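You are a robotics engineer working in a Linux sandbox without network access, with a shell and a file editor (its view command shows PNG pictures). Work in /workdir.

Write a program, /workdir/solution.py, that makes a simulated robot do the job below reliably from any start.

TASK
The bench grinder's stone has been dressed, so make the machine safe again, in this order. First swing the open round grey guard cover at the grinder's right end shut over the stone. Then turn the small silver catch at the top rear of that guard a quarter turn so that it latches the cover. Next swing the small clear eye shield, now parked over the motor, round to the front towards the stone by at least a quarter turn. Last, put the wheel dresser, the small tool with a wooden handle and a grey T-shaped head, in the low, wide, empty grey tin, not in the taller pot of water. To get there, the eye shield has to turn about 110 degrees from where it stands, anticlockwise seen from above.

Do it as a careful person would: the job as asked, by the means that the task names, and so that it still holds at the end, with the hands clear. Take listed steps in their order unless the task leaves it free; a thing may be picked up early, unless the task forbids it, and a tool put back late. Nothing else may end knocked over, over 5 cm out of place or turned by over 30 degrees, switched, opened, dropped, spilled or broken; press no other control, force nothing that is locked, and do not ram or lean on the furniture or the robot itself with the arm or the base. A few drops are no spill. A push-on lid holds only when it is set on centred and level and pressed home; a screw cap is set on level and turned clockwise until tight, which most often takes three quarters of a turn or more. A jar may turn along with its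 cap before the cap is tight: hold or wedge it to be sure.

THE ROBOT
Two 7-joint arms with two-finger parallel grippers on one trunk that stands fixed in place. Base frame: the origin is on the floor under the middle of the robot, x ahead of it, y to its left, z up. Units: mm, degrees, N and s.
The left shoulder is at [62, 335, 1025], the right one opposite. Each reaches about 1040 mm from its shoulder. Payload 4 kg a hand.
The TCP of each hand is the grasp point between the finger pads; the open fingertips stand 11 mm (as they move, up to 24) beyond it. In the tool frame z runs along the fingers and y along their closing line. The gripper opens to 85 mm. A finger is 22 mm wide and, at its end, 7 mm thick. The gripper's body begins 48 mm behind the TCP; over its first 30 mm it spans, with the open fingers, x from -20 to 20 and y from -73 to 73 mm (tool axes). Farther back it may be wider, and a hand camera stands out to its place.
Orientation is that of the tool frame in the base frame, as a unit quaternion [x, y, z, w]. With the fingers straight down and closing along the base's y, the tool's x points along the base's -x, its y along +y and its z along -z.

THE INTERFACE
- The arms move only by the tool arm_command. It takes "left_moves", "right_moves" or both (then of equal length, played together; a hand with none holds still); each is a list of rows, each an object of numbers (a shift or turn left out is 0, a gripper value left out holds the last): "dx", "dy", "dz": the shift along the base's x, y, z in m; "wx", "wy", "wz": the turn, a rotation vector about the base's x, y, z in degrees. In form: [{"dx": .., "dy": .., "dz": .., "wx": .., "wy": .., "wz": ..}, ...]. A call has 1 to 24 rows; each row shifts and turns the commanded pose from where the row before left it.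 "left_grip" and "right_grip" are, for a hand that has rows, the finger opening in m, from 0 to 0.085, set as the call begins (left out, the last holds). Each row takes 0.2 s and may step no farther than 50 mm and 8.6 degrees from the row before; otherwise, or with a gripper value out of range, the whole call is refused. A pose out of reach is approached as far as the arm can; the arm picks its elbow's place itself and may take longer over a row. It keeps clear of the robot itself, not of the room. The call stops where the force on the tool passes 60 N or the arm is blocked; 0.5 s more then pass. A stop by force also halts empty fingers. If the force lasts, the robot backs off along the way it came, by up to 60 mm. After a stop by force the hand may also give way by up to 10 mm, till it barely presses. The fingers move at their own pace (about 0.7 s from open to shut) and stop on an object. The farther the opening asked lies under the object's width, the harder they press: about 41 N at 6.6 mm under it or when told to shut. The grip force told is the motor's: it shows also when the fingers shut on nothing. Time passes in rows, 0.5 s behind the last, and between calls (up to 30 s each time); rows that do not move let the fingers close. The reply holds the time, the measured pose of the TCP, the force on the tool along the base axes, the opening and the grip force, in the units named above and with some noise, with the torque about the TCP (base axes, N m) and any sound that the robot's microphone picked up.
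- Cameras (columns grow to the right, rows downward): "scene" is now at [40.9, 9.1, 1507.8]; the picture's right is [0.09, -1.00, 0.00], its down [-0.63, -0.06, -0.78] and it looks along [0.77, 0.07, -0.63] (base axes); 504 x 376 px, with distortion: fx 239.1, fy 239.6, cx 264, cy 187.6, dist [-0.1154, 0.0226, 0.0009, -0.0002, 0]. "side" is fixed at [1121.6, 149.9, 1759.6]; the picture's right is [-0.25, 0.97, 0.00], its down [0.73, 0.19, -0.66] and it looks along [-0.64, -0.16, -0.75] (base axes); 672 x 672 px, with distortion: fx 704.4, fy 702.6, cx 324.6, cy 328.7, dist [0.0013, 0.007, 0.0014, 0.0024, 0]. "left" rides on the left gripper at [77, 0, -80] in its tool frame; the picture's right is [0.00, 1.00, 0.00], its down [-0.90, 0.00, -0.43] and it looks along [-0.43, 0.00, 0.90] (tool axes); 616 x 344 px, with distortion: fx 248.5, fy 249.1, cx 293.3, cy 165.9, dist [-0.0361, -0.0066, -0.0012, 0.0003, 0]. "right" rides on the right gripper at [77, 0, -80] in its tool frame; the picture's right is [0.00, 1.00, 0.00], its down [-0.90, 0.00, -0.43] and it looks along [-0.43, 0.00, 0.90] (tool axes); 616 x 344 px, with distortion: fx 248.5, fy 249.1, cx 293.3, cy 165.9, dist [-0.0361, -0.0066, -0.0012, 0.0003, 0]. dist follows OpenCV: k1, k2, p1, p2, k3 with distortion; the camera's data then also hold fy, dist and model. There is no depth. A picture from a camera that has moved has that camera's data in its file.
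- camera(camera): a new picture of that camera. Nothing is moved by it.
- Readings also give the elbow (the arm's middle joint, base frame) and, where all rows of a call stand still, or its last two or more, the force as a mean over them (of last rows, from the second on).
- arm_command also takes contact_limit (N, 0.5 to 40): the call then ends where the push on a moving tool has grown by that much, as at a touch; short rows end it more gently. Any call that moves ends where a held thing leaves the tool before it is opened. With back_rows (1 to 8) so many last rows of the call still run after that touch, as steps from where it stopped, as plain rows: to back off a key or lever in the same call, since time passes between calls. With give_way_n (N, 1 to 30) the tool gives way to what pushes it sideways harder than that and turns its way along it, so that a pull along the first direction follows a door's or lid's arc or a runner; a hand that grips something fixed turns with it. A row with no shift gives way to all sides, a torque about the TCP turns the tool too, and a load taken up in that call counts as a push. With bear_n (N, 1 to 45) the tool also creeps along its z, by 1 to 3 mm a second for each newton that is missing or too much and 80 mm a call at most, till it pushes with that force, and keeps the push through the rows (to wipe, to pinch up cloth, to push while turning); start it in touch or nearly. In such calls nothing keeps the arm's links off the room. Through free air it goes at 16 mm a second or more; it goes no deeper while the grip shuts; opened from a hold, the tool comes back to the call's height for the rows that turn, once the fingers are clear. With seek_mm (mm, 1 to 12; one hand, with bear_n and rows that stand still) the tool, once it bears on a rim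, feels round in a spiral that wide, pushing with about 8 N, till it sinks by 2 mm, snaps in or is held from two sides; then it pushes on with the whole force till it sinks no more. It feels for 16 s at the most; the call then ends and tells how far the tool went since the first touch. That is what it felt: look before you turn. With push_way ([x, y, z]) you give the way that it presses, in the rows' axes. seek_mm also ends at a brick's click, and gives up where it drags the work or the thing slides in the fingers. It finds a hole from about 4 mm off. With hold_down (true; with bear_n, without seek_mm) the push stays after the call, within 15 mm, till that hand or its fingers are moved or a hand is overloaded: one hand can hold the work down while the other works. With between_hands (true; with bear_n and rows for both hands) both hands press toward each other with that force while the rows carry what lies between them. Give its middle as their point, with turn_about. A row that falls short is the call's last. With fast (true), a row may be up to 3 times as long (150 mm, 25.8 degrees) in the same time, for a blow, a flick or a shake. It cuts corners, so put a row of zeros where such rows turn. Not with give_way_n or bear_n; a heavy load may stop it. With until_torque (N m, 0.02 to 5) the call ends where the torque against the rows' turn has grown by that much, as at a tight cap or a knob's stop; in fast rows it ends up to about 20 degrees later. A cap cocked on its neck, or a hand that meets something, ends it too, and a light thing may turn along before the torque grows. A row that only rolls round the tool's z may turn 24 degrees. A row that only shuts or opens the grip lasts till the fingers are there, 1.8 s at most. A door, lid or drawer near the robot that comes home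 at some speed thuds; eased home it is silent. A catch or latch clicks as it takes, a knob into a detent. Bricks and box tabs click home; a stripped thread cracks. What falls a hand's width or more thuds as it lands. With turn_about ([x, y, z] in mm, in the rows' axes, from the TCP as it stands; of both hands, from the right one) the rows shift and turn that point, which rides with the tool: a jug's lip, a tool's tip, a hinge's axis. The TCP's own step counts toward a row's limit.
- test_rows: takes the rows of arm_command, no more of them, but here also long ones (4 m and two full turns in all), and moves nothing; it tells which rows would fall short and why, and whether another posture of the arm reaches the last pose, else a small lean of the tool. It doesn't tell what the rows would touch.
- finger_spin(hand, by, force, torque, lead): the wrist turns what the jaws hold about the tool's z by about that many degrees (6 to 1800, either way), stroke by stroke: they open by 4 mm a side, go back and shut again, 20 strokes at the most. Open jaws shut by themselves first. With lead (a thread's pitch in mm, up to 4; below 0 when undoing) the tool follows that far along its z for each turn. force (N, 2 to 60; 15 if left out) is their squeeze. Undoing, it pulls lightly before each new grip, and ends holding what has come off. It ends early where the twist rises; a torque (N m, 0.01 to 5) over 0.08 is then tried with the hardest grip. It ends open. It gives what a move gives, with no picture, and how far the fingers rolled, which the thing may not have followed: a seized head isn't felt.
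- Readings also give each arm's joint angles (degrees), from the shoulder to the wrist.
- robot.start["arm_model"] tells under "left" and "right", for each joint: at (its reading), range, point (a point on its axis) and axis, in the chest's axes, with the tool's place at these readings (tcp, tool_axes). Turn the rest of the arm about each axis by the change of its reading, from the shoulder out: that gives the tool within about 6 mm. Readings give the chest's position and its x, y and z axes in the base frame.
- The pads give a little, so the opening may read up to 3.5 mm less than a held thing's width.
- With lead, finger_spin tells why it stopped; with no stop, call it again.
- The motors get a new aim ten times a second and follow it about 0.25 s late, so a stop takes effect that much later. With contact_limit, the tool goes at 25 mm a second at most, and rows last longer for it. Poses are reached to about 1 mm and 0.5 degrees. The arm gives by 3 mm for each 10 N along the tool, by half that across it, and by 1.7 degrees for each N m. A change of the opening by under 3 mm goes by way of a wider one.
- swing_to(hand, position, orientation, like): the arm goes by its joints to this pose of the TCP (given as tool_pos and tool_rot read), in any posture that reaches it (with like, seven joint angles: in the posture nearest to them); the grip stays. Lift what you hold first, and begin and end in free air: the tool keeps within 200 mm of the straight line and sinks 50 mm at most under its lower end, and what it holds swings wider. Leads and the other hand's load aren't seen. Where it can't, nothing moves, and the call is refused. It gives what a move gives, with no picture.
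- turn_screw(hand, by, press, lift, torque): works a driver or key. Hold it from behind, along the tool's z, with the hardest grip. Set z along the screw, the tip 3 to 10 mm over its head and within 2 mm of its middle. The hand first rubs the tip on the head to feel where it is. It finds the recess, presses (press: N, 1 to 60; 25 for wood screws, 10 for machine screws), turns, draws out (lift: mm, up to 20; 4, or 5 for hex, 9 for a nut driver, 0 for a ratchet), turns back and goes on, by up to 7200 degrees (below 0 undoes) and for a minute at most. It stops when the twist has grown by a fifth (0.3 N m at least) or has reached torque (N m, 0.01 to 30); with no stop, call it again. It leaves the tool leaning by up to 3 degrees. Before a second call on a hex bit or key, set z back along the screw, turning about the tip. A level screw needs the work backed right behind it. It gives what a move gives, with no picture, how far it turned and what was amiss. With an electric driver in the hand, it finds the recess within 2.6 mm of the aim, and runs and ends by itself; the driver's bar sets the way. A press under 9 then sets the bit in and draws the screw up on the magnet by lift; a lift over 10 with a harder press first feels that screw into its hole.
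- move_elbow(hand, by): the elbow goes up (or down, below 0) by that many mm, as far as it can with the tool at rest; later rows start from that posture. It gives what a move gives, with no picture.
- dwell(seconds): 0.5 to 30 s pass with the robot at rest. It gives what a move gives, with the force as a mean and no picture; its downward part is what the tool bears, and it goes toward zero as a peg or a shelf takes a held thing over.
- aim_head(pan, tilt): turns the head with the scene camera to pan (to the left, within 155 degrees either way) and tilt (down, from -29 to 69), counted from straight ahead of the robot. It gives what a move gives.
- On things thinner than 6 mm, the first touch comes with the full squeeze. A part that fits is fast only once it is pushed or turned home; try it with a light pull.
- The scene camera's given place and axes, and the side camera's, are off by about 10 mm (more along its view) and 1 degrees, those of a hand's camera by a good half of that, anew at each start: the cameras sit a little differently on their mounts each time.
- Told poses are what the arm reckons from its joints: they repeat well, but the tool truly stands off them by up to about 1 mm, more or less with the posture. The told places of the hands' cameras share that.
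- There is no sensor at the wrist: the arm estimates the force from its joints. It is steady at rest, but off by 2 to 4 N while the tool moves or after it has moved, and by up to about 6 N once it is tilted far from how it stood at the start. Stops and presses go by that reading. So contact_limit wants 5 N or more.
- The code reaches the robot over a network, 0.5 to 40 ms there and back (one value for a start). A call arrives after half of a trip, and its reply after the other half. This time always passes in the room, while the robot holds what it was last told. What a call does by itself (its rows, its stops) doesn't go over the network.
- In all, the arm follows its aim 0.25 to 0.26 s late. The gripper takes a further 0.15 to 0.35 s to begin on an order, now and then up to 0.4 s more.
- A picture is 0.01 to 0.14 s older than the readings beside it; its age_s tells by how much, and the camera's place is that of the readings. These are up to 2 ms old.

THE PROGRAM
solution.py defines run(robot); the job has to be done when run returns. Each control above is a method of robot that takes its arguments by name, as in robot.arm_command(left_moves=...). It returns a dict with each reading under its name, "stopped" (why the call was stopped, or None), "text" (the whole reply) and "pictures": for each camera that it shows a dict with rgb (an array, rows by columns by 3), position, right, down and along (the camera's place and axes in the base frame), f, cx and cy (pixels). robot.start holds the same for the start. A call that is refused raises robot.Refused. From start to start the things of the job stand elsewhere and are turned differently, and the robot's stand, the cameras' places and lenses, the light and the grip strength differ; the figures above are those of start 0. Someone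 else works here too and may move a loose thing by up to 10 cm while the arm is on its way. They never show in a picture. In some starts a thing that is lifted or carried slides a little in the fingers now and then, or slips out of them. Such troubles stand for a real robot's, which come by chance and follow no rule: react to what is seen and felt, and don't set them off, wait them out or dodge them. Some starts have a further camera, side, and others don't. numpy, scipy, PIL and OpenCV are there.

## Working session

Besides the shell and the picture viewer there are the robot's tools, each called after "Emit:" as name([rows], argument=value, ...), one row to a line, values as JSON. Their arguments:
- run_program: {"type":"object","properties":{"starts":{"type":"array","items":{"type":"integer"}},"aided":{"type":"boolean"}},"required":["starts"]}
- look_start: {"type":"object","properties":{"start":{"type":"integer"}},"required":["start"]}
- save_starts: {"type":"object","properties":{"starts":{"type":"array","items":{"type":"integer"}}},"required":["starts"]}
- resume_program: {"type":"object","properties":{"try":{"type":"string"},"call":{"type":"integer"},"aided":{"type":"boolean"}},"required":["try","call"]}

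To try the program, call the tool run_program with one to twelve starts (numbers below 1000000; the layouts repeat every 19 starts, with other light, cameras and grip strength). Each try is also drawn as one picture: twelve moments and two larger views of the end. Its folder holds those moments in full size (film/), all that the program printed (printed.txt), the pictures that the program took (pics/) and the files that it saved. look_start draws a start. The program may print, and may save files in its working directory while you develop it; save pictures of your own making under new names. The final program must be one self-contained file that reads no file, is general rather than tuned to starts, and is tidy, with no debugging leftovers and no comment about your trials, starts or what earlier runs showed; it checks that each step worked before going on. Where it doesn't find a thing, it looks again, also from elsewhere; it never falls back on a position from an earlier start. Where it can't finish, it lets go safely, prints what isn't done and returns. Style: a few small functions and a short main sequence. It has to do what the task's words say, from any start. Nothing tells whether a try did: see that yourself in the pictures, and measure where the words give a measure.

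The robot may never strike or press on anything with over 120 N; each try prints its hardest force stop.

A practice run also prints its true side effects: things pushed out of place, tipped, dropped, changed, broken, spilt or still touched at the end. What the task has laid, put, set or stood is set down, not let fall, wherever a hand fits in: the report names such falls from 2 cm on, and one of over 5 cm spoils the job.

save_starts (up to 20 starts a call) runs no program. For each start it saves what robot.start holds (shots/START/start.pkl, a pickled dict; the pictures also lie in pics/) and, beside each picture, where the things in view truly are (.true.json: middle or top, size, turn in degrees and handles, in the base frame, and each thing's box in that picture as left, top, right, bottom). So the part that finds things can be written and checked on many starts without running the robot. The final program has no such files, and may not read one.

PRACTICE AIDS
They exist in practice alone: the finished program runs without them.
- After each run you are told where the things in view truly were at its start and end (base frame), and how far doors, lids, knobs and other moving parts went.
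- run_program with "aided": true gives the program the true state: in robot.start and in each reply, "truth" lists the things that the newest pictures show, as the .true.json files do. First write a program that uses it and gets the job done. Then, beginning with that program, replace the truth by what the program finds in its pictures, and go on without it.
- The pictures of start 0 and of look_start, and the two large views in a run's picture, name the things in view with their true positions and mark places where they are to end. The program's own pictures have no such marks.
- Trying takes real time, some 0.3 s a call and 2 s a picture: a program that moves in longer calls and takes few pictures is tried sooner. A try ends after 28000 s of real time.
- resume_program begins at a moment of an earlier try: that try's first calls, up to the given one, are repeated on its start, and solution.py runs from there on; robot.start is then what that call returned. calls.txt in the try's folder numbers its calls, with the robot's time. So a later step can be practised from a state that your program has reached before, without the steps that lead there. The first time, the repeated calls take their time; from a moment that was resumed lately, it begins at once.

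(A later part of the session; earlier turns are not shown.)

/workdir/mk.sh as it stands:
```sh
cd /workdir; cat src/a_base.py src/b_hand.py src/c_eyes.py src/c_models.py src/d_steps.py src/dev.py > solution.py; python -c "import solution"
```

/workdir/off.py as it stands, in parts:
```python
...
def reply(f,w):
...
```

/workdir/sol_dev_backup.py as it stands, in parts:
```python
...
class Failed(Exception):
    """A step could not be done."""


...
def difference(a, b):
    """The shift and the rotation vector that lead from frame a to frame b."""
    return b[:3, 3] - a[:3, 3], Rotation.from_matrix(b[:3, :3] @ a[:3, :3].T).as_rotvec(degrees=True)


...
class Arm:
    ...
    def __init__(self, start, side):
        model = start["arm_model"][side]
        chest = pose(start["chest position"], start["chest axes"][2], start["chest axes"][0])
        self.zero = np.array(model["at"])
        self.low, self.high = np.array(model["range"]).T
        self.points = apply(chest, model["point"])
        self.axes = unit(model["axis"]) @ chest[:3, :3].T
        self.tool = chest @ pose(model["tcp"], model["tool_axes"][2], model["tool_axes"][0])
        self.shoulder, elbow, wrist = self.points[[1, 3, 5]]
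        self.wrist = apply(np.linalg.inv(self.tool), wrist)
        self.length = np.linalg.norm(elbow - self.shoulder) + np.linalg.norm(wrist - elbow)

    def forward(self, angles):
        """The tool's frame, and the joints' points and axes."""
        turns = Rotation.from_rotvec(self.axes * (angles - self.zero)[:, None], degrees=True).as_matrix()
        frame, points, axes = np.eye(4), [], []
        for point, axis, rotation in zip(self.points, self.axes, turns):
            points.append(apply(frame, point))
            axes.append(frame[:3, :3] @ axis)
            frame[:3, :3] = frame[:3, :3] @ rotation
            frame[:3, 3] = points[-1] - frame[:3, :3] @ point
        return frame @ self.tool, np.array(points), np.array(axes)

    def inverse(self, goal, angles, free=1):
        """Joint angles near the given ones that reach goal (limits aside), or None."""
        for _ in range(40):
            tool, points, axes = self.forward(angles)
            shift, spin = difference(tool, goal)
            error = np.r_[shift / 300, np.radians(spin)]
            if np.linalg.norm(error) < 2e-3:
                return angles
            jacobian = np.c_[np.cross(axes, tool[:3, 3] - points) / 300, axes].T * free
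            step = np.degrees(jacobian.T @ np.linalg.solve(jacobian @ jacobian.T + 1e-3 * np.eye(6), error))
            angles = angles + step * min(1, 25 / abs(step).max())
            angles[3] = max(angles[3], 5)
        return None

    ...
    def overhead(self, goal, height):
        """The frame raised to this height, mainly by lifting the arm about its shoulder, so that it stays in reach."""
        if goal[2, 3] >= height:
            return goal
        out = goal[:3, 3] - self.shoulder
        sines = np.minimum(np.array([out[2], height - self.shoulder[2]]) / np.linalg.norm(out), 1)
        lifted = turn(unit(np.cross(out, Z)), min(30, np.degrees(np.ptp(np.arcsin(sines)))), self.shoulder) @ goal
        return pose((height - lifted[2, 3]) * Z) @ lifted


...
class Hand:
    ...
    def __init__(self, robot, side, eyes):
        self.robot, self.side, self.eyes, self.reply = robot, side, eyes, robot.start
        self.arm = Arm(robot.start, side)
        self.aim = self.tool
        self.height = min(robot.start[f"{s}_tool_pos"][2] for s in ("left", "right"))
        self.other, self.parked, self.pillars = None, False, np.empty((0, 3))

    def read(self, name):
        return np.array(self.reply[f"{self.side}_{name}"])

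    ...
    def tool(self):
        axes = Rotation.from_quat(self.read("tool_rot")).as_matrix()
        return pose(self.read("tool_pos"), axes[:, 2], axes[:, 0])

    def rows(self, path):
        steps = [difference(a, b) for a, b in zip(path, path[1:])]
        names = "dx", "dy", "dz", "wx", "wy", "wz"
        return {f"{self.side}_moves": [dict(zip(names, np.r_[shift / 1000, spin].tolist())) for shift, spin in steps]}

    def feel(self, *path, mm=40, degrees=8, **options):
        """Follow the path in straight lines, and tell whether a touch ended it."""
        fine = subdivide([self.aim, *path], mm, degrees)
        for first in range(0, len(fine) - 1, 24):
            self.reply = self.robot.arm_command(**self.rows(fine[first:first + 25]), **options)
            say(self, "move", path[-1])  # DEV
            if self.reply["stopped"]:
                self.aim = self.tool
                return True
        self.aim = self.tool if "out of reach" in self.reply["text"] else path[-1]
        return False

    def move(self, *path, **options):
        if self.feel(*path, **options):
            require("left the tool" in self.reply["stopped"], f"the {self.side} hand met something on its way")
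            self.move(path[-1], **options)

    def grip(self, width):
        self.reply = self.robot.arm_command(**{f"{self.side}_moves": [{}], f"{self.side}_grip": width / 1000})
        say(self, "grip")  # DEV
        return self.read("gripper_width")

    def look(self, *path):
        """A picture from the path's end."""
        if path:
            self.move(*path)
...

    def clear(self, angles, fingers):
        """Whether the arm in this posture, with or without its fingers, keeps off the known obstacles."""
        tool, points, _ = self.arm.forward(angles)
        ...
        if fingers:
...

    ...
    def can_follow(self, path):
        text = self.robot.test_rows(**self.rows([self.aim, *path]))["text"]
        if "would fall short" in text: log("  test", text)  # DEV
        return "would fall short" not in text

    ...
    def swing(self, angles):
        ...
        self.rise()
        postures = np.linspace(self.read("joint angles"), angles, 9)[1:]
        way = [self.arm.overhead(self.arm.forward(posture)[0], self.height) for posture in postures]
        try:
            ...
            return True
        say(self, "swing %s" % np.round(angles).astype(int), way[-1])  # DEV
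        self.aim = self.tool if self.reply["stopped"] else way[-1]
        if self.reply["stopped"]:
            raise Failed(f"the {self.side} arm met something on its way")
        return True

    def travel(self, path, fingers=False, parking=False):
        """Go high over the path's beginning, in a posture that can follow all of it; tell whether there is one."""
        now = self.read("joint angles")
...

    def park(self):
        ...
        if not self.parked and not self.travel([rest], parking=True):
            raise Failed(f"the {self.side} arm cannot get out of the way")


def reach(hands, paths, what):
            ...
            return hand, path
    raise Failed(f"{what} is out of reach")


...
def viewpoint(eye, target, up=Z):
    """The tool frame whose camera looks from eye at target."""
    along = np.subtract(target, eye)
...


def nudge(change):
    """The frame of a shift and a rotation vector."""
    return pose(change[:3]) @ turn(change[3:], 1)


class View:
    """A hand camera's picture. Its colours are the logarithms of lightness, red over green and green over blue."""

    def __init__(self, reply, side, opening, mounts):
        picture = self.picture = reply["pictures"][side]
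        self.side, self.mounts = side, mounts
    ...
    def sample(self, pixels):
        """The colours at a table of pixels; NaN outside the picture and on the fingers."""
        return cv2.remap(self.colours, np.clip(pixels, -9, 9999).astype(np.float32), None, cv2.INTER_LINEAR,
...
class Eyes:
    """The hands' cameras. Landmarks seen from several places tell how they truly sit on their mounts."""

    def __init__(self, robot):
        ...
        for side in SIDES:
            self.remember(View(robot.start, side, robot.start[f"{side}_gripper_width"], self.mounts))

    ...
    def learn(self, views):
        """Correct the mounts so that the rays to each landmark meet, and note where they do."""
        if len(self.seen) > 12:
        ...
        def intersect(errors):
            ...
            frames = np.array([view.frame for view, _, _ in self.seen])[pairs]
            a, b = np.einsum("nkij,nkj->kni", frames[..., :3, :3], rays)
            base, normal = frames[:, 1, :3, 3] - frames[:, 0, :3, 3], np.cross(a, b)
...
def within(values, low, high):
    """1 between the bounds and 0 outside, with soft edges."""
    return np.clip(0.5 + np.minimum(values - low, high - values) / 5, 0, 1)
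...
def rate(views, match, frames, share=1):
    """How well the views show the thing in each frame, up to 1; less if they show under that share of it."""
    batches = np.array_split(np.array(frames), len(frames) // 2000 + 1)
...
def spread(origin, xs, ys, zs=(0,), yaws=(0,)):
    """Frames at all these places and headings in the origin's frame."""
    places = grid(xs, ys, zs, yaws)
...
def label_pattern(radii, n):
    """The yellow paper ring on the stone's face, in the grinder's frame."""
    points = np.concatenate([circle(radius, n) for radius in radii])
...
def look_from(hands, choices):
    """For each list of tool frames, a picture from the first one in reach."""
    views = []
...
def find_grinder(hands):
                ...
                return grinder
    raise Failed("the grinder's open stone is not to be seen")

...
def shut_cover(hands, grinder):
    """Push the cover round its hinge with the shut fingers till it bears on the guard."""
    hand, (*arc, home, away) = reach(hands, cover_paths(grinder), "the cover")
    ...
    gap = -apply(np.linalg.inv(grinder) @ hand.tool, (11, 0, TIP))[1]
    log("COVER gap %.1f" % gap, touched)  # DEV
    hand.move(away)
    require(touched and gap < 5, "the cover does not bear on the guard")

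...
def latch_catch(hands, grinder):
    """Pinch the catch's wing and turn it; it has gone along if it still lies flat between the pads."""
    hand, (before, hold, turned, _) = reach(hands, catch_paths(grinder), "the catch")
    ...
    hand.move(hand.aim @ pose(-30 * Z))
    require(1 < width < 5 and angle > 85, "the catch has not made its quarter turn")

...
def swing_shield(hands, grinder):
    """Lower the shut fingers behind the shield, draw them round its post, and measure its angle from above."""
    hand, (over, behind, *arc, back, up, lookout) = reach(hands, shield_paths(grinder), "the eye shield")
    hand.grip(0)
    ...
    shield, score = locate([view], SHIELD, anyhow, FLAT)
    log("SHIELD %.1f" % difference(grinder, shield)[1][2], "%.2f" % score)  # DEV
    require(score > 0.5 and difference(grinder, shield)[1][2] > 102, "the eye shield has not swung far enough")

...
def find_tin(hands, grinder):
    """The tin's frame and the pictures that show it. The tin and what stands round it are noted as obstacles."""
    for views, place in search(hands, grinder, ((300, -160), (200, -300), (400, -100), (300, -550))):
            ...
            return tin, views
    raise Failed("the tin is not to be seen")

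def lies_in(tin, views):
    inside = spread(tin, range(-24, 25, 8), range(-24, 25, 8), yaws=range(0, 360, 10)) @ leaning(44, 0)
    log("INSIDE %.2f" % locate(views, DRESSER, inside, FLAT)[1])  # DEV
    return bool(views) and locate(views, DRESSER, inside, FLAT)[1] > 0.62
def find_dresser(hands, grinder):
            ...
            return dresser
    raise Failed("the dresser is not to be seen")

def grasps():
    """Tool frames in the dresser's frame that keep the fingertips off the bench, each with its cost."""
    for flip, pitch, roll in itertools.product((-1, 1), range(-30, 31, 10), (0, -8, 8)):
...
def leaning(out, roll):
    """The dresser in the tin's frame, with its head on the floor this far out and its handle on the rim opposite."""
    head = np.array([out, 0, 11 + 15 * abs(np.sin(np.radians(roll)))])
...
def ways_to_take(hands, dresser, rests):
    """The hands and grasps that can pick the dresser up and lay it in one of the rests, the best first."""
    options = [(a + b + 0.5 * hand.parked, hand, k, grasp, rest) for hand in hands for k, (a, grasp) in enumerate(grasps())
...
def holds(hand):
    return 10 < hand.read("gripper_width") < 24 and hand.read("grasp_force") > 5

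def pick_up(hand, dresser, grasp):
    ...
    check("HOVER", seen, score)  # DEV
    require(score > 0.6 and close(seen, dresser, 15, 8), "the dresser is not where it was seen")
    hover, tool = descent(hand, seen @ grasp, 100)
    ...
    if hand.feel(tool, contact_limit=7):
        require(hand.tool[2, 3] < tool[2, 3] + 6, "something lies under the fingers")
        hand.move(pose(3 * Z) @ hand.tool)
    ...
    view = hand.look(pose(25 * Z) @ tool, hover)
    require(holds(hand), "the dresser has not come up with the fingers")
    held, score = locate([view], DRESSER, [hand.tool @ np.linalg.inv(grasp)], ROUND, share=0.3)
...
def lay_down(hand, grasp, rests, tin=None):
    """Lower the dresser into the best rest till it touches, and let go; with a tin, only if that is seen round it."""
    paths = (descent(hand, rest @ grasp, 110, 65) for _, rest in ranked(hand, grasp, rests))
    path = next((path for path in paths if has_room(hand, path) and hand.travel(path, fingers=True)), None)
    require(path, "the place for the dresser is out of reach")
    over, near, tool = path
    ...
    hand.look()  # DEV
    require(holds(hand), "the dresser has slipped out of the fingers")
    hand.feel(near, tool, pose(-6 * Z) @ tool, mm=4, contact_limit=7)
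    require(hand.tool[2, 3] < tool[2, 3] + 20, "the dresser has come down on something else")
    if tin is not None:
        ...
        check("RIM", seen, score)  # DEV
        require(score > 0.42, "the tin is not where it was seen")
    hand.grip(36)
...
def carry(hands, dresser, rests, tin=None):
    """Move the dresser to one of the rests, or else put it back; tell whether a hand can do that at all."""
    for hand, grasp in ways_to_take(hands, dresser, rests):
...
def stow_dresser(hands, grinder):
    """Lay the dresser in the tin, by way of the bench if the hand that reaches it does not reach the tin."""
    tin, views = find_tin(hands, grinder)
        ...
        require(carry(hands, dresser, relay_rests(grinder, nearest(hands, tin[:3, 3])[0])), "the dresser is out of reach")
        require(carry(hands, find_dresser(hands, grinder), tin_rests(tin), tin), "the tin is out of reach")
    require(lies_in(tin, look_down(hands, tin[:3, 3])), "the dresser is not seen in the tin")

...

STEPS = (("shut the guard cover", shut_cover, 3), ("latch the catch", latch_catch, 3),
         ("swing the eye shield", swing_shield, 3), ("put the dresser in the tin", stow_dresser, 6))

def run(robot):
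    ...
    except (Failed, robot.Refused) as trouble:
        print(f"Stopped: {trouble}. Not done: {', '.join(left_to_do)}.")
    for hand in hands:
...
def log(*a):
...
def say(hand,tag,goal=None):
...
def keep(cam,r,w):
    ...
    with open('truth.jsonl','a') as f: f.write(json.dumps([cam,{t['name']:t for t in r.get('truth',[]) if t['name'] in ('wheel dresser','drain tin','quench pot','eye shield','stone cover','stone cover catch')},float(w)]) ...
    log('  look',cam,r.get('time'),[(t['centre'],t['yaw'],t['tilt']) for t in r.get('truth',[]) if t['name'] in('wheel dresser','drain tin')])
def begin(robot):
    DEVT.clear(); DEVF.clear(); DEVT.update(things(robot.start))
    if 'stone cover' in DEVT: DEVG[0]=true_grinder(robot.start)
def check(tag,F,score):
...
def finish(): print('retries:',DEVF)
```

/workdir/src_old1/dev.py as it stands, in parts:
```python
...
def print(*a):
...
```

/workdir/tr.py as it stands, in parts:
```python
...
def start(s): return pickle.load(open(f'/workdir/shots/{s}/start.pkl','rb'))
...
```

```bash
cd /workdir && rm sol_dev_backup.py && cp -r src src_old2 && cat > src/a_base.py <<'E'
"""Make the bench grinder safe: shut the cover, latch it, swing the eye shield, lay the dresser in the tin.

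The things are found by fitting their known shapes to the hand cameras' pictures. Units are mm and degrees, a frame is
a 4 x 4 matrix, and a path is a list of tool frames.
"""
import contextlib
import itertools

import cv2
import numpy as np
from scipy.optimize import least_squares
from scipy.spatial import cKDTree
from scipy.spatial.transform import Rotation

X, Y, Z = np.eye(3)
SIDES = "right", "left"

# The grinder's frame lies where the spindle meets the shut cover, with x to the rear, y towards the motor and z up.
HINGE = np.array([94., 0, 0])
CATCH = np.array([58., 0, 83])
SHIELD_POST = np.array([-13., 63, 113])
BENCH = -115
CLEARING = np.array([30., -200, BENCH])  # the bench beside the guard, free once the cover is shut
TIN_RADIUS, TIN_HEIGHT = 60, 62
POT_RADIUS, POT_HEIGHT = 47, 100
HANDLE_RADIUS = 9

TIP = 24  # from the TCP to the shut fingertips
MARGIN = 6  # kept between the arm and obstacles
MOUNT_ERROR = 5, 5, 7, 0.6, 0.6, 0.6  # how far a hand's camera may be shifted and turned on its mount
RAY_ERROR = 1 / 800  # of the ray to a landmark, in radians


class Failed(Exception):
    """A step could not be done."""


def require(condition, trouble):
    if not condition:
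        raise Failed(trouble)


# ---------------------------------------------------------------- Geometry

def unit(v):
    return np.asarray(v, float) / np.linalg.norm(v, axis=-1, keepdims=True)


def pose(at=(0, 0, 0), z=Z, x=X):
    """The frame at a point with this z axis, and its x axis as near to x as can be."""
    z = unit(z)
    y = unit(np.cross(z, x))
    return np.vstack([np.column_stack([np.cross(y, z), y, z, at]), [0, 0, 0, 1]])


def turn(axis, degrees, about=(0, 0, 0)):
    frame = np.eye(4)
    frame[:3, :3] = Rotation.from_rotvec(np.multiply(axis, degrees), degrees=True).as_matrix()
    frame[:3, 3] = about - frame[:3, :3] @ about
    return frame


def nudge(change):
    """The frame of a shift and a rotation vector."""
    return pose(change[:3]) @ turn(change[3:], 1)


def apply(frame, points):
    return np.asarray(points, float) @ frame[:3, :3].T + frame[:3, 3]


def apply_each(frames, points):
    return points @ frames[:, :3, :3].transpose(0, 2, 1) + frames[:, None, :3, 3]


def difference(a, b):
    """The shift and the rotation vector that lead from frame a to frame b."""
    return b[:3, 3] - a[:3, 3], Rotation.from_matrix(b[:3, :3] @ a[:3, :3].T).as_rotvec(degrees=True)


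def close(a, b, mm, degrees):
    return np.all(np.linalg.norm(difference(a, b), axis=1) < (mm, degrees))


def subdivide(path, mm, degrees):
    fine = [path[0]]
    for a, b in zip(path, path[1:]):
        shift, spin = difference(a, b)
        n = int(max(np.linalg.norm(shift) / mm, np.linalg.norm(spin) / degrees)) + 1
        fine += [pose(shift * k / n) @ turn(spin, k / n, a[:3, 3]) @ a for k in range(1, n + 1)]
    return fine


def circle(radius, n=48):
    angles = np.arange(n) * 2 * np.pi / n
    return radius * np.c_[np.cos(angles), np.sin(angles), np.zeros(n)]


def grid(*axes):
    return np.stack(np.meshgrid(*axes), -1).reshape(-1, len(axes)).astype(float)


def spread(origin, xs, ys, zs=(0,), yaws=(0,)):
    """Frames at all these places and headings in the origin's frame."""
    places = grid(xs, ys, zs, yaws)
    frames = np.tile(np.eye(4), (len(places), 1, 1))
    frames[:, :3, :3] = Rotation.from_euler("z", places[:, 3:], degrees=True).as_matrix()
    frames[:, :3, 3] = places[:, :3]
    return origin @ frames


# ---------------------------------------------------------------- Moving

class Arm:
    """One arm's kinematics. A track is a list of its postures."""

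    def __init__(self, start, side):
        model = start["arm_model"][side]
        chest = pose(start["chest position"], start["chest axes"][2], start["chest axes"][0])
        self.zero = np.array(model["at"])
        self.low, self.high = np.array(model["range"]).T
        self.points = apply(chest, model["point"])
        self.axes = unit(model["axis"]) @ chest[:3, :3].T
        self.tool = chest @ pose(model["tcp"], model["tool_axes"][2], model["tool_axes"][0])
        self.shoulder, elbow, wrist = self.points[[1, 3, 5]]
        self.wrist = apply(np.linalg.inv(self.tool), wrist)
        self.length = np.linalg.norm(elbow - self.shoulder) + np.linalg.norm(wrist - elbow)

    def forward(self, angles):
        """The tool's frame, and the joints' points and axes."""
        turns = Rotation.from_rotvec(self.axes * (angles - self.zero)[:, None], degrees=True).as_matrix()
        frame, points, axes = np.eye(4), [], []
        for point, axis, rotation in zip(self.points, self.axes, turns):
            points.append(apply(frame, point))
            axes.append(frame[:3, :3] @ axis)
            frame[:3, :3] = frame[:3, :3] @ rotation
            frame[:3, 3] = points[-1] - frame[:3, :3] @ point
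        return frame @ self.tool, np.array(points), np.array(axes)

    def inverse(self, goal, angles, free=1):
        """Joint angles near the given ones that reach goal (limits aside), or None."""
        for _ in range(40):
            tool, points, axes = self.forward(angles)
            shift, spin = difference(tool, goal)
            error = np.r_[shift / 300, np.radians(spin)]
            if np.linalg.norm(error) < 2e-3:
                return angles
            jacobian = np.c_[np.cross(axes, tool[:3, 3] - points) / 300, axes].T * free
            step = np.degrees(jacobian.T @ np.linalg.solve(jacobian @ jacobian.T + 1e-3 * np.eye(6), error))
            angles = angles + step * min(1, 25 / abs(step).max())
            angles[3] = max(angles[3], 5)
        return None

    def spans(self, goal, spare=5):
        return np.linalg.norm(apply(goal, self.wrist) - self.shoulder) < self.length - spare

    def follow(self, path, angles):
        """The track along the path from this posture on, or None."""
        track = [angles]
        for goal in subdivide(path, 80, 20)[1:]:
            track.append(None if track[-1] is None else self.inverse(goal, track[-1]))
        return None if track[-1] is None else np.array(track)

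    def tracks(self, path):
        """The tracks along the path, elbow up, that keep inside the joints' ranges."""
        out = apply(path[0], self.wrist) - self.shoulder
        heading = np.degrees(np.arctan2(out[1], out[0])) * self.axes[0, 2]
        for swivel in (0, -30, 30, -60, 60):
            seed = np.array([heading, 20, swivel, 70, 0, 60, 0])
            track = self.follow(path, self.inverse(path[0], seed, free=np.arange(7) != 2))
            if track is not None:
                wrist_flipped = track * [1, 1, 1, 1, 1, -1, 1] + [0, 0, 0, 0, 180, 0, 180]
                for option in (track, wrist_flipped):
                    option = option - 360 * np.round(option[0] / 360)
                    if np.all((option > self.low + 4) & (option < self.high - 4)):
                        yield option

    def overhead(self, goal, height):
        """The frame raised to this height, mainly by lifting the arm about its shoulder, so that it stays in reach."""
        if goal[2, 3] >= height:
            return goal
        out = goal[:3, 3] - self.shoulder
        sines = np.minimum(np.array([out[2], height - self.shoulder[2]]) / np.linalg.norm(out), 1)
        lifted = turn(unit(np.cross(out, Z)), min(30, np.degrees(np.ptp(np.arcsin(sines)))), self.shoulder) @ goal
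        return pose((height - lifted[2, 3]) * Z) @ lifted

    def descent(self, goal, *heights):
        """A path down to goal from these heights over it, plumb if the arm is long enough."""
        if self.spans(pose(heights[0] * Z) @ goal, 20):
            return [pose(height * Z) @ goal for height in (*heights, 0)]
        return [self.overhead(goal, goal[2, 3] + height) for height in (*heights, 0)]
E
cat > src/b_hand.py <<'E'


def gripper_balls(tool):
    """Balls (x, y, z, radius) that enclose the fingers, the gripper's body and its camera."""
    finger = (18, 12, 11), (28, -12, 14), (38, -42, 18), (42, -68, 20)
    balls = np.array([(0, sign * y, z, radius) for sign in (-1, 1) for y, z, radius in finger]
                     + [(0, 0, -62, 22), (77, 0, -90, 30), (60, -25, -160, 28), (60, 25, -160, 28)])
    return np.c_[apply(tool, balls[:, :3]), balls[:, 3]]


def keep_off(balls, pillars):
    """Whether the balls stay clear of pillars (x, y, top) that stand on the bench."""
    offset = balls[:, None, :3] - pillars
    offset[..., 2] = np.maximum(offset[..., 2], 0)
    return np.all(np.linalg.norm(offset, axis=2) - balls[:, 3:] > MARGIN)


class Hand:
    """One hand's moves. Between jobs it travels at the height at which the hands start."""

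    def __init__(self, robot, side, eyes):
        self.robot, self.side, self.eyes, self.reply = robot, side, eyes, robot.start
        self.arm = Arm(robot.start, side)
        self.aim = self.tool
        self.height = min(robot.start[f"{s}_tool_pos"][2] for s in SIDES)
        self.other, self.parked, self.pillars = None, False, np.empty((0, 3))

    def read(self, name):
        return np.array(self.reply[f"{self.side}_{name}"])

    @property
    def tool(self):
        axes = Rotation.from_quat(self.read("tool_rot")).as_matrix()
        return pose(self.read("tool_pos"), axes[:, 2], axes[:, 0])

    def rows(self, path):
        steps = [np.concatenate(difference(a, b)) / [1000, 1000, 1000, 1, 1, 1] for a, b in zip(path, path[1:])]
        return {f"{self.side}_moves": [dict(zip(("dx", "dy", "dz", "wx", "wy", "wz"), s.tolist())) for s in steps]}

    def feel(self, *path, mm=40, degrees=8, **options):
        """Follow the path in straight lines, and tell whether a touch ended it."""
        fine = subdivide([self.aim, *path], mm, degrees)
        for first in range(0, len(fine) - 1, 24):
            self.reply = self.robot.arm_command(**self.rows(fine[first:first + 25]), **options)
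            say(self, "move", path[-1])  # DEV
            if self.reply["stopped"]:
                self.aim = self.tool
                return True
        self.aim = self.tool if "out of reach" in self.reply["text"] else path[-1]
        return False

    def require_no_knock(self):
        stop = self.reply["stopped"]
        require(not stop or "left the tool" in stop, f"the {self.side} arm met something on its way")

    def move(self, *path, **options):
        """Follow the path through free air. A lost load stops the robot, but not the move."""
        if self.feel(*path, **options):
            self.require_no_knock()
            self.move(path[-1], **options)

    def grip(self, width):
        self.reply = self.robot.arm_command(**{f"{self.side}_moves": [{}], f"{self.side}_grip": width / 1000})
        say(self, "grip")  # DEV
        return self.read("gripper_width")

    def look(self, *path):
        """A picture from the path's end."""
        if path:
            self.move(*path)
        return self.eyes.look(self.side, self.read("gripper_width"))

    def clear(self, angles, fingers=True):
        """Whether the arm in this posture, with or without its fingers, keeps off the known obstacles."""
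        tool, points, _ = self.arm.forward(angles)
        links = np.linspace(points[[1, 3, 5]], [points[3], points[5], apply(tool, -115 * Z)], 10).reshape(-1, 3)
        balls = np.c_[links, np.tile([55, 55, 45], 10)]
        return keep_off(np.r_[balls, gripper_balls(tool)] if fingers else balls, self.pillars)

    def tracks(self, path, fingers=True):
        """The clear tracks that come down on the path from travelling height and follow it."""
        if all(map(self.arm.spans, path)) and (not fingers or keep_off(gripper_balls(path[-1]), self.pillars)):
            for track in self.arm.tracks([self.arm.overhead(path[0], self.height), *path]):
                if all(self.clear(angles, fingers) for angles in track):
                    yield track

    def has_room(self, path):
        return next(self.tracks(path), None) is not None

    def can_follow(self, path):
        return "would fall short" not in self.robot.test_rows(**self.rows([self.aim, *path]))["text"]

    def can_go_on(self, path):
        """Whether the arm can follow the path from where it stands, and keeps clear."""
        track = self.arm.follow([self.aim, *path], self.read("joint angles"))
        return track is not None and all(map(self.clear, track)) and self.can_follow(path)

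    def rise(self):
        if self.aim[2, 3] < self.height - 5:
            self.move(self.arm.overhead(self.aim, self.height))

    def swing(self, angles, stages=4):
        """Go into this posture at travelling height, in stages if need be, and tell whether the tool got there."""
        self.rise()
        goal = self.arm.overhead(self.arm.forward(angles)[0], self.height)
        try:
            self.reply = self.robot.swing_to(hand=self.side, position=goal[:3, 3].tolist(), like=angles.tolist(),
                                             orientation=Rotation.from_matrix(goal[:3, :3]).as_quat().tolist())
            say(self, "swing %s" % np.round(angles).astype(int), goal)  # DEV
            self.aim = self.tool if self.reply["stopped"] else goal
            self.require_no_knock()
        except self.robot.Refused:
            log("  refused", stages, self.read("joint angles"), angles)  # DEV
            if stages == 1:
                self.move(goal)
            else:
                for stage in np.linspace(self.read("joint angles"), angles, stages + 1)[1:]:
                    self.swing(stage, 1)
        return close(self.tool, goal, 10, 5)

    def travel(self, path, fingers=True, parking=False):
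        """Go high over the path's beginning, in a posture that can follow all of it; tell whether there is one."""
        now = self.read("joint angles")
        tracks = sorted(self.tracks(path, fingers), key=lambda t: np.linalg.norm(t[0] - now) + 2 * abs(t[0, 2]))
        for track in tracks[:3]:
            if not parking:
                self.other.park()
            self.parked = False
            if self.swing(track[0]) and (parking or self.can_follow(path)):
                self.parked = parking
                return True
        return False

    def park(self):
        out = np.sign(self.arm.shoulder[1])
        rest = pose((*(self.arm.shoulder[:2] + (250, 280 * out)), self.height), -Z, (1, out, 0))
        require(self.parked or self.travel([rest], parking=True), f"the {self.side} arm cannot get out of the way")


def reach(hands, paths, what):
    """Bring a hand over the first of these paths along the grinder that one of them can follow."""
    for hand, path in itertools.product(hands, paths):
        if hand.travel(path, fingers=False):
            log("reach", what, hand.side)  # DEV
            return hand, path
    raise Failed(f"{what} is out of reach")


def nearest(hands, point):
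    return min(hands, key=lambda hand: np.linalg.norm(hand.arm.shoulder - point))
E
cat > src/c_eyes.py <<'E'


# ---------------------------------------------------------------- Seeing

CAMERA = pose((77, 0, -80), (-0.43, 0, 0.9), Y)


def viewpoint(eye, target, up=Z):
    """The tool frame whose camera looks from eye at target."""
    along = np.subtract(target, eye)
    return pose(eye, along, np.cross(along, up)) @ np.linalg.inv(CAMERA)


class View:
    """A hand camera's picture. Its colours are the logarithms of lightness, red over green and green over blue."""

    def __init__(self, reply, side, opening, mounts):
        picture = self.picture = reply["pictures"][side]
        self.side, self.mounts = side, mounts
        self.told = pose(picture["position"], picture["along"], picture["right"])
        self.lens = np.array([[picture["f"], 0, picture["cx"]], [0, picture["fy"], picture["cy"]], [0, 0, 1]])
        logs = np.log(cv2.GaussianBlur(picture["rgb"].astype(np.float32), (0, 0), 0.8) + 8)
        self.colours = logs @ np.float32([[1 / 3, 1, 0], [1 / 3, -1, 1], [1 / 3, 0, -1]])
        self.free = self.beside_fingers(opening)
        self.colours[self.free == 0] = np.nan

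    def beside_fingers(self, opening):
        """The mask of the pixels that the fingers leave free."""
        mask = np.ones(self.colours.shape[:2], np.uint8)
        half, tip = opening / 2, TIP - opening / 7
        pad = (half, tip), (half + 9, tip), (half + 16, -20), (half, -20)
        link = (half, tip - 33), (half + 20, tip - 33), (55 + half / 2, -55), (0.8 * half, -55)
        for sign, part in itertools.product((-1, 1), (pad, link)):
            finger = [(x, sign * y, z) for x in (-12, 12) for y, z in part]
            corners = self.project(apply(self.told @ np.linalg.inv(CAMERA), finger))
            cv2.fillConvexPoly(mask, cv2.convexHull(corners.astype(np.int32)), 0)
        return mask

    @property
    def frame(self):
        return self.told @ self.mounts[self.side]

    def project(self, points):
        local = apply(np.linalg.inv(self.frame), points)
        xy = local[..., :2] / np.maximum(local[..., 2:], 1e-3)
        k1, k2, p1, p2, k3 = self.picture["dist"]
        r = np.minimum(np.sum(xy ** 2, axis=-1, keepdims=True), 4)
        bent = xy * (1 + r * (k1 + r * (k2 + r * k3)) + 2 * np.clip(xy, -2, 2) @ [[p2], [p1]]) + r * (p2, p1)
        return bent * np.diag(self.lens)[:2] + self.lens[:2, 2]

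    def sample(self, pixels):
        """The colours at a table of pixels; NaN outside the picture and on the fingers."""
        return cv2.remap(self.colours, np.clip(pixels, -9, 9999).astype(np.float32), None, cv2.INTER_LINEAR,
                         borderValue=(np.nan,) * 3)

    def features(self):
        """Rays in the camera's frame to the picture's landmarks, and their descriptors; None if it is bare."""
        sift = cv2.SIFT_create(contrastThreshold=0.02, enable_precise_upscale=True)
        keys, descriptors = sift.detectAndCompute(cv2.cvtColor(self.picture["rgb"], cv2.COLOR_RGB2GRAY), self.free)
        if len(keys) < 2:
            return None
        flat = cv2.undistortPoints(np.array([[key.pt] for key in keys]), self.lens, np.array(self.picture["dist"]))
        return unit(np.c_[flat[:, 0], np.ones(len(flat))]), descriptors


class Eyes:
    """The hands' cameras. Landmarks seen from several places tell how they truly sit on their mounts."""

    def __init__(self, robot):
        self.robot, self.mounts = robot, {side: np.eye(4) for side in SIDES}
        self.seen, self.matches, self.errors, self.landmarks = [], [], np.zeros(12), np.empty((0, 3))
        self.remember(View(robot.start, side, robot.start[f"{side}_gripper_width"], self.mounts) for side in SIDES)

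    def look(self, side, opening):
        return View(keep(side, self.robot.camera(camera=side), opening), side, opening, self.mounts)  # DEV
        return View(self.robot.camera(camera=side), side, opening, self.mounts)

    def remember(self, views):
        """Match each view's landmarks with those seen from elsewhere."""
        for view in views:
            features = view.features()
            if features is None:
                continue
            rays, descriptors = features
            for k, (earlier, its_rays, its_descriptors) in enumerate(self.seen):
                if np.linalg.norm(difference(earlier.told, view.told)[0]) > 30:
                    self.matches += [((len(self.seen), k), (rays[a.queryIdx], its_rays[a.trainIdx]))
                                     for a, b in cv2.BFMatcher().knnMatch(descriptors, its_descriptors, k=2)
                                     if a.distance < 0.75 * b.distance]
            self.seen.append((view, rays, descriptors))

    def learn(self, views):
        if len(self.seen) <= 12:
            self.remember(views)
            if self.matches:
                self.calibrate(*map(np.array, zip(*self.matches)))

    def calibrate(self, pairs, rays):
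        """Correct the mounts so that the rays to each landmark meet, and note where they do."""
        def intersect(errors):
            self.mounts.update(zip(SIDES, map(nudge, errors.reshape(2, 6) * MOUNT_ERROR)))
            frames = np.array([view.frame for view, _, _ in self.seen])[pairs]
            a, b = np.einsum("nkij,nkj->kni", frames[..., :3, :3], rays)
            base, normal = frames[:, 1, :3, 3] - frames[:, 0, :3, 3], np.cross(a, b)
            misses = np.sum(base * normal, 1) / np.linalg.norm(np.c_[np.cross(base, a), np.cross(base, b)], axis=1)
            parallax = np.linalg.norm(normal, axis=1)
            depth = np.sum(np.cross(base, b) * normal, 1) / parallax ** 2
            return misses / RAY_ERROR, frames[:, 0, :3, 3] + depth[:, None] * a, (parallax > 0.12) & (depth > 100)

        for gate in (50, 14, 5, 2.5):
            good = abs(intersect(self.errors)[0]) < gate
            self.errors = least_squares(lambda errors: np.r_[intersect(errors)[0][good], errors], self.errors,
                                        loss="soft_l1", f_scale=gate / 4).x
        _, points, sharp = intersect(self.errors)
        points = np.unique(points[good & sharp].round(), axis=0)
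        self.landmarks = points[cKDTree(points).query(points, 4)[0][:, 3] < 25]
        log("learn", len(self.seen), good.sum(), self.errors.reshape(2, 6)[0] * MOUNT_ERROR)  # DEV
E
cat > src/c_models.py <<'E'


# A matcher takes a view and frames of a thing, and gives for each frame the match (up to 1) and the share in view.

def pattern(points, hues):
    """The matcher of a thing with these hues at these points."""
    def match(view, frames):
        seen = view.sample(view.project(apply_each(frames, points)))[..., 1:]
        shown = ~np.isnan(seen)
        a, b = (np.where(shown, c, 0) for c in (seen, hues))
        a, b = (shown * (c - c.sum(1, keepdims=True) / (shown.sum(1, keepdims=True) + 1e-9)) for c in (a, b))
        return 2 * np.sum(a * b, (1, 2)) / np.sum(a * a + b * b + 1e-9, (1, 2)), shown.mean((1, 2))
    return match


def outline(*lines):
    """The matcher of a thing with edges along these lines of points."""
    starts, ends = np.concatenate([line[:-1] for line in lines]), np.concatenate([line[1:] for line in lines])

    def match(view, frames):
        a, b = view.project(apply_each(frames, starts)), view.project(apply_each(frames, ends))
        along = 1.5 * unit(b - a + 1e-9)
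        across, along = (np.square(view.sample((a + b) / 2 + step) - view.sample((a + b) / 2 - step)) @ [1, 4, 4]
                         for step in (along[..., ::-1] * [1, -1], along))
        shown = ~np.isnan(across + along)
        return np.nansum((across - along) / (across + along + 0.007), 1) / (shown.sum(1) + 1e-9), shown.mean(1)
    return match


def within(values, low, high):
    """1 between the bounds and 0 outside, with soft edges."""
    return np.clip(0.5 + np.minimum(values - low, high - values) / 5, 0, 1)


def label_pattern(radii, n):
    """The yellow paper ring on the stone's face, in the grinder's frame."""
    points = np.concatenate([circle(radius, n) for radius in radii])
    return pattern(points[:, [0, 2, 1]] + 13.5 * Y, np.outer(within(np.repeat(radii, n), 24, 39), (0.22, 0.45)))


def dresser_pattern(xs, ys):
    """Handle, brass ferrule, shank and head (from, to, half width, hue) along the dresser's x axis."""
    parts = ((-71, 14, HANDLE_RADIUS, (0.14, 0.15)), (14, 23, 7, (0.04, 0.3)),
             (23, 59, 4, (-0.04, -0.08)), (59, 71, 18, (-0.11, -0.08)))
    x, y = grid(xs, ys).T
    z = sum(within(x, a, b) * np.sqrt(np.maximum(r * r - y * y, 0)) for a, b, r, _ in parts)
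    return pattern(np.c_[x, y, z], sum(np.outer(within(x, a, b) * within(y, -r, r), hue) for a, b, r, hue in parts))


ROUGH_LABEL, LABEL = label_pattern((12, 32, 52), 10), label_pattern(np.arange(32, 50, 2), 48)
ROUGH_DRESSER = dresser_pattern((-85, -60, -35, -10, 17, 40, 63, 67), (-25, -14, 0, 14, 25))
DRESSER = dresser_pattern(np.r_[-84:12:5, 12:50:3, 50:80:1.5], range(-21, 22, 3))
TIN = outline(circle(TIN_RADIUS + 0.5) + TIN_HEIGHT * Z, circle(TIN_RADIUS - 6) + 4 * Z)
POT = outline(circle(POT_RADIUS) + POT_HEIGHT * Z)
SHIELD_CORNERS = (-20.6, 20, 8), (-20.6, 51, 8), (21, 62, -8), (36.6, 51.7, -12), (19.8, -8, -7)
SHIELD = outline(*(np.linspace(a, b, 12) for a, b in zip(SHIELD_CORNERS, SHIELD_CORNERS[1:])))

# The ways in which a fit may move a thing, out of its own x, y, z, roll, pitch and yaw.
UPRIGHT, LYING, SLIDING = (0, 1, 2, 5), (0, 1, 5), (0, 1)


def rate(views, match, frames, share=1):
    """How well the views show the thing in each frame, up to 1; less if they show under that share of it."""
    batches = np.array_split(np.array(frames), len(frames) // 2000 + 1)
    scores, shares = np.concatenate([[match(view, batch) for view in views] for batch in batches], 2).swapaxes(0, 1)
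    return np.sum(scores * shares, 0) / np.maximum(shares.sum(0), share)


def locate(views, match, frames, freedoms, share=1):
    """The best of the frames, refined, and its rating."""
    require(views, "no viewpoint is in reach")
    best = frames[np.argmax(rate(views, match, frames, share))]
    moves = grid(*[(0, -1, 1) if k in freedoms else (0,) for k in range(6)])
    for size in (4, 2, 1, 0.5, 0.25):
        steps = np.array([nudge(size * move) for move in moves])
        for _ in range(8):
            scores = rate(views, match, best @ steps, share)
            best = best @ steps[np.argmax(scores)]
            if np.argmax(scores) == 0:
                break
    return best, scores.max()


def look_from(hands, choices):
    """For each list of tool frames, a picture from the first one in reach."""
    views = []
    for frames in choices:
        for hand, frame in itertools.product(hands, frames):
            if hand.travel([frame]):
                views.append(hand.look(frame))
                break
    hands[0].eyes.learn(views)
    return views


def look_down(hands, spot):
    """Two pictures of a spot on the bench from travelling height, as steep as can be; none if it is out of reach."""
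    hand = nearest(hands, spot - 150 * Y)
    ahead = unit((spot - hand.arm.shoulder) * [1, 1, 0])
    for back, heading in itertools.product(range(60, 500, 60), (0, 90, -90, 180)):
        eye, up = np.r_[spot[:2], hand.height + 60] - back * ahead, apply(turn(Z, heading), ahead)
        path = [viewpoint(eye + aside * np.cross(ahead, Z), spot, up) for aside in (-50, 50)]
        if hand.travel(path):
            log("down", hand.side, back, heading)  # DEV
            hand.grip(85)
            views = [hand.look(frame) for frame in path]
            hand.eyes.learn(views)
            return views
    return []


def search(hands, grinder, spots):
    """Look down on these parts of the bench in turn; give the pictures and a frame in the part's middle."""
    for x, y in spots:
        middle = grinder @ pose((x, y, BENCH))
        views = look_down(hands, middle[:3, 3])
        if views:
            yield views, middle
E
cat > src/d_steps.py <<'E'


# ---------------------------------------------------------------- The grinder

def label_views(grinder, bearing, elevations):
    for elevation in np.radians(elevations):
        away = max(300, 190 / np.sin(elevation)) * np.array([0, -np.cos(elevation), np.sin(elevation)])
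        yield grinder @ pose((0, 10, 20)) @ turn(Z, bearing) @ viewpoint(away, (0, 0, 0))


def find_grinder(hands):
    """Spot the stone's label anywhere in front of the robot, looking from the right; measure it from three sides."""
    anywhere = spread(np.eye(4), range(250, 850, 8), range(-500, 650, 8), (920, 980, 1040), (-45, 0, 45))
    sides = (-40, (50, 40, 60, 30)), (-15, (62, 55, 47, 40, 30)), (8, (38, 30, 45, 55, 24))
    for lookouts in (((420, -150), (330, -480)), ((400, 100), (480, -330), (400, -720))):
        views = look_from(hands, [[viewpoint((x, y, hands[0].height + 100), (620, y + 330, 900))] for x, y in lookouts])
        require(views, "no viewpoint is in reach")
        grinder, score = max((locate([view], ROUGH_LABEL, anywhere, UPRIGHT) for view in views), key=lambda fit: fit[1])
        check("rough", grinder, score)  # DEV
        if score > 0.65:
            grinder, _ = locate(views, ROUGH_LABEL, [grinder], UPRIGHT)
            check("rough2", grinder, _)  # DEV
            views = look_from(hands, [label_views(grinder, *side) for side in sides])
            grinder, _ = locate(views, ROUGH_LABEL, spread(grinder, *[range(-42, 43, 7)] * 3), UPRIGHT)
            grinder, score = locate(views, LABEL, [grinder], UPRIGHT, share=2)
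            check("GRINDER", grinder, score)  # DEV
            if score > 0.65:
                return grinder
    raise Failed("the grinder's open stone is not to be seen")


def note_obstacles(hands, grinder, *pillars):
    body = grid(range(-105, 110, 30), range(-20, 340, 30), [92])
    shields = grid((-75, -45, -15), (25, 55, 85, 255, 285), [145])
    for hand in hands:
        hand.pillars = np.concatenate([apply(grinder, np.r_[body, shields]), *pillars])


def cover_paths(grinder):
    tips = [apply(turn(Z, angle, HINGE), (-32, -14, 45)) for angle in (97, *range(85, -1, -5))]
    tips = [tips[0] + (0, -25, 70), *tips, (-32, 5, 45), (-32, -45, 65)]
    for tilt in (30, 45, 20, 10, 0, 60):
        yield [grinder @ pose(tip) @ turn(X, -tilt) @ pose(z=Y, x=Z) @ pose(-TIP * Z) for tip in tips]


def shut_cover(hands, grinder):
    """Push the cover round its hinge with the shut fingers till it bears on the guard."""
    hand, (*arc, home, away) = reach(hands, cover_paths(grinder), "the cover")
    hand.grip(0)
    hand.move(*arc)
    touched = hand.feel(home, mm=1.5, contact_limit=8)
    gap = -apply(np.linalg.inv(grinder) @ hand.tool, (11, 0, TIP))[1]
    log("COVER gap %.1f" % gap, touched)  # DEV
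    hand.move(away)
    require(touched and gap < 5, "the cover does not bear on the guard")


def catch_paths(grinder):
    for flip in (180, 0):
        hold = grinder @ pose(CATCH - (TIP + 8) * Y, Y, np.cross(CATCH, Y)) @ turn(Z, flip)
        turned = hold @ turn(Z, 92)
        yield [hold @ pose(-25 * Z), hold, turned, turned @ pose(-30 * Z)]


def latch_catch(hands, grinder):
    """Pinch the catch's wing and turn it; it has gone along if it still lies flat between the pads."""
    hand, (before, hold, turned, _) = reach(hands, catch_paths(grinder), "the catch")
    hand.grip(20)
    hand.move(before)
    if not hand.feel(hold, contact_limit=8) and hand.grip(0) > 1:
        hand.feel(turned, degrees=6, give_way_n=6)
    width, angle = hand.read("gripper_width"), np.linalg.norm(difference(hold, hand.tool)[1])
    log("CATCH", width, "%.1f" % angle)  # DEV
    hand.grip(20)
    hand.move(hand.aim @ pose(-30 * Z))
    require(1 < width < 5 and angle > 85, "the catch has not made its quarter turn")


def shield_paths(grinder):
    tips = [apply(turn(Z, angle, SHIELD_POST), (31, 100, 88)) for angle in range(-10, 111, 10)]
    tips = [tips[0] + 60 * Z, *tips, tips[-2], tips[-2] + 60 * Z, (-110, 70, 170)]
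    for tilt in (15, 0, 30):
        yield [grinder @ pose(tip) @ turn(Y, -tilt) @ pose(z=-Z) @ pose(-TIP * Z) for tip in tips]


def swing_shield(hands, grinder):
    """Lower the shut fingers behind the shield, draw them round its post, and measure its angle from above."""
    hand, (over, behind, *arc, back, up, lookout) = reach(hands, shield_paths(grinder), "the eye shield")
    hand.grip(0)
    hand.move(over)
    blocked = hand.feel(behind, contact_limit=8) or hand.feel(*arc, back, contact_limit=15)
    view = hand.look(pose(60 * Z) @ hand.aim if blocked else up, lookout)
    any_angle = spread(grinder @ pose(SHIELD_POST), range(-4, 5, 2), range(-4, 5, 2), yaws=range(130))
    shield, score = locate([view], SHIELD, any_angle, LYING)
    log("SHIELD %.1f" % difference(grinder, shield)[1][2], "%.2f" % score)  # DEV
    require(score > 0.5 and difference(grinder, shield)[1][2] > 102, "the eye shield has not swung far enough")


# ---------------------------------------------------------------- The dresser

def find_tin(hands, grinder):
    """The tin's frame and the pictures that show it. The tin and what stands round it are noted as obstacles."""
    for views, middle in search(hands, grinder, ((300, -160), (200, -300), (400, -100), (300, -550))):
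        around = spread(middle, range(-240, 241, 3), range(-270, 271, 3))
        tin, score = locate(views, TIN, around, SLIDING)
        check("TIN", tin, score)  # DEV
        if score > 0.54:
            beside = around[np.linalg.norm((around - tin)[:, :2, 3], axis=1) > TIN_RADIUS + POT_RADIUS - 10]
            pots = apply_each(beside[rate(views, POT, beside) > 0.5], circle(POT_RADIUS + 5, 24) + (POT_HEIGHT + 5) * Z)
            marks = hands[0].eyes.landmarks - tin[:3, 3]
            tall = marks[(marks[:, 2] > 50) & (np.linalg.norm(marks[:, :2], axis=1) > TIN_RADIUS + 10)]
            note_obstacles(hands, grinder, np.r_[circle(TIN_RADIUS) + TIN_HEIGHT * Z, tall] + tin[:3, 3], *pots)
            return tin, views
    raise Failed("the tin is not to be seen")


def find_dresser(hands, grinder):
    for views, middle in search(hands, grinder, ((50, -380), (280, -220), (80, -650), (350, -500), (400, -50))):
        around = spread(middle, range(-240, 241, 8), range(-360, 361, 8), [HANDLE_RADIUS], range(0, 360, 12))
        guesses = around[np.argsort(rate(views, ROUGH_DRESSER, around))[-100:]]
        one_way = locate(views, DRESSER, guesses, LYING)
        other_way = locate(views, DRESSER, [one_way[0] @ turn(Z, 180, -25 * X)], LYING)
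        dresser, score = max(one_way, other_way, key=lambda fit: fit[1])
        check("DRESSER", dresser, score)  # DEV
        if score > 0.72:
            return dresser
    raise Failed("the dresser is not to be seen")


def leaning(out=44, roll=0):
    """The dresser in the tin's frame, with its head on the floor this far out and its handle on the rim opposite."""
    head = np.array([out, 0, 11 + 15 * abs(np.sin(np.radians(roll)))])
    across, up = out + TIN_RADIUS, TIN_HEIGHT - head[2]
    slope = np.degrees(np.arctan2(up, across) + np.arcsin(HANDLE_RADIUS / np.hypot(across, up)))
    return pose(head) @ turn(Y, slope) @ turn(X, roll) @ pose(-71 * X)


def lies_in(tin, views):
    inside = spread(tin, range(-24, 25, 8), range(-24, 25, 8), yaws=range(0, 360, 10)) @ leaning()
    log("INSIDE %.2f" % locate(views, DRESSER, inside, LYING)[1])  # DEV
    return locate(views, DRESSER, inside, LYING)[1] > 0.62


def tin_rests(tin):
    """Frames in which the dresser can be left in the tin, each with its cost."""
    return [((44 - out) / 5 + (roll / 12) ** 2, tin @ turn(Z, heading) @ leaning(out, roll))
            for heading, out, roll in grid(range(0, 360, 15), (44, 28, 12), (0, -15, 15, -30, 30))]


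def bench_rests(spot, taker):
    """Frames in which the dresser can be left on a spot of the bench for a hand to take, each with its cost."""
    towards = pose(spot + HANDLE_RADIUS * Z, Z, taker.arm.shoulder - spot)
    return [(abs(angle) / 15, towards @ turn(Z, angle)) for angle in range(-90, 91, 15)]


def grasps():
    """Tool frames in the dresser's frame that keep the fingertips off the bench, each with its cost."""
    for flip, pitch, roll in itertools.product((-1, 1), range(-30, 31, 10), (0, -8, 8)):
        beyond = HANDLE_RADIUS - 2 - 11 * abs(np.sin(np.radians(pitch))) - 18 * abs(np.sin(np.radians(roll)))
        if beyond > 1:
            grasp = pose(-8 * X) @ turn(X, roll) @ turn(Y, pitch) @ pose(z=-Z, x=flip * X) @ pose((beyond - TIP) * Z)
            yield (pitch / 15) ** 2 + abs(roll) / 4 + 3 * (flip > 0), grasp


def releases(hand, grasp, rests):
    """The tool frames in reach that put the dresser into a rest, by cost; fingers down and camera up are best."""
    tools = [(cost, rest @ grasp) for cost, rest in rests]
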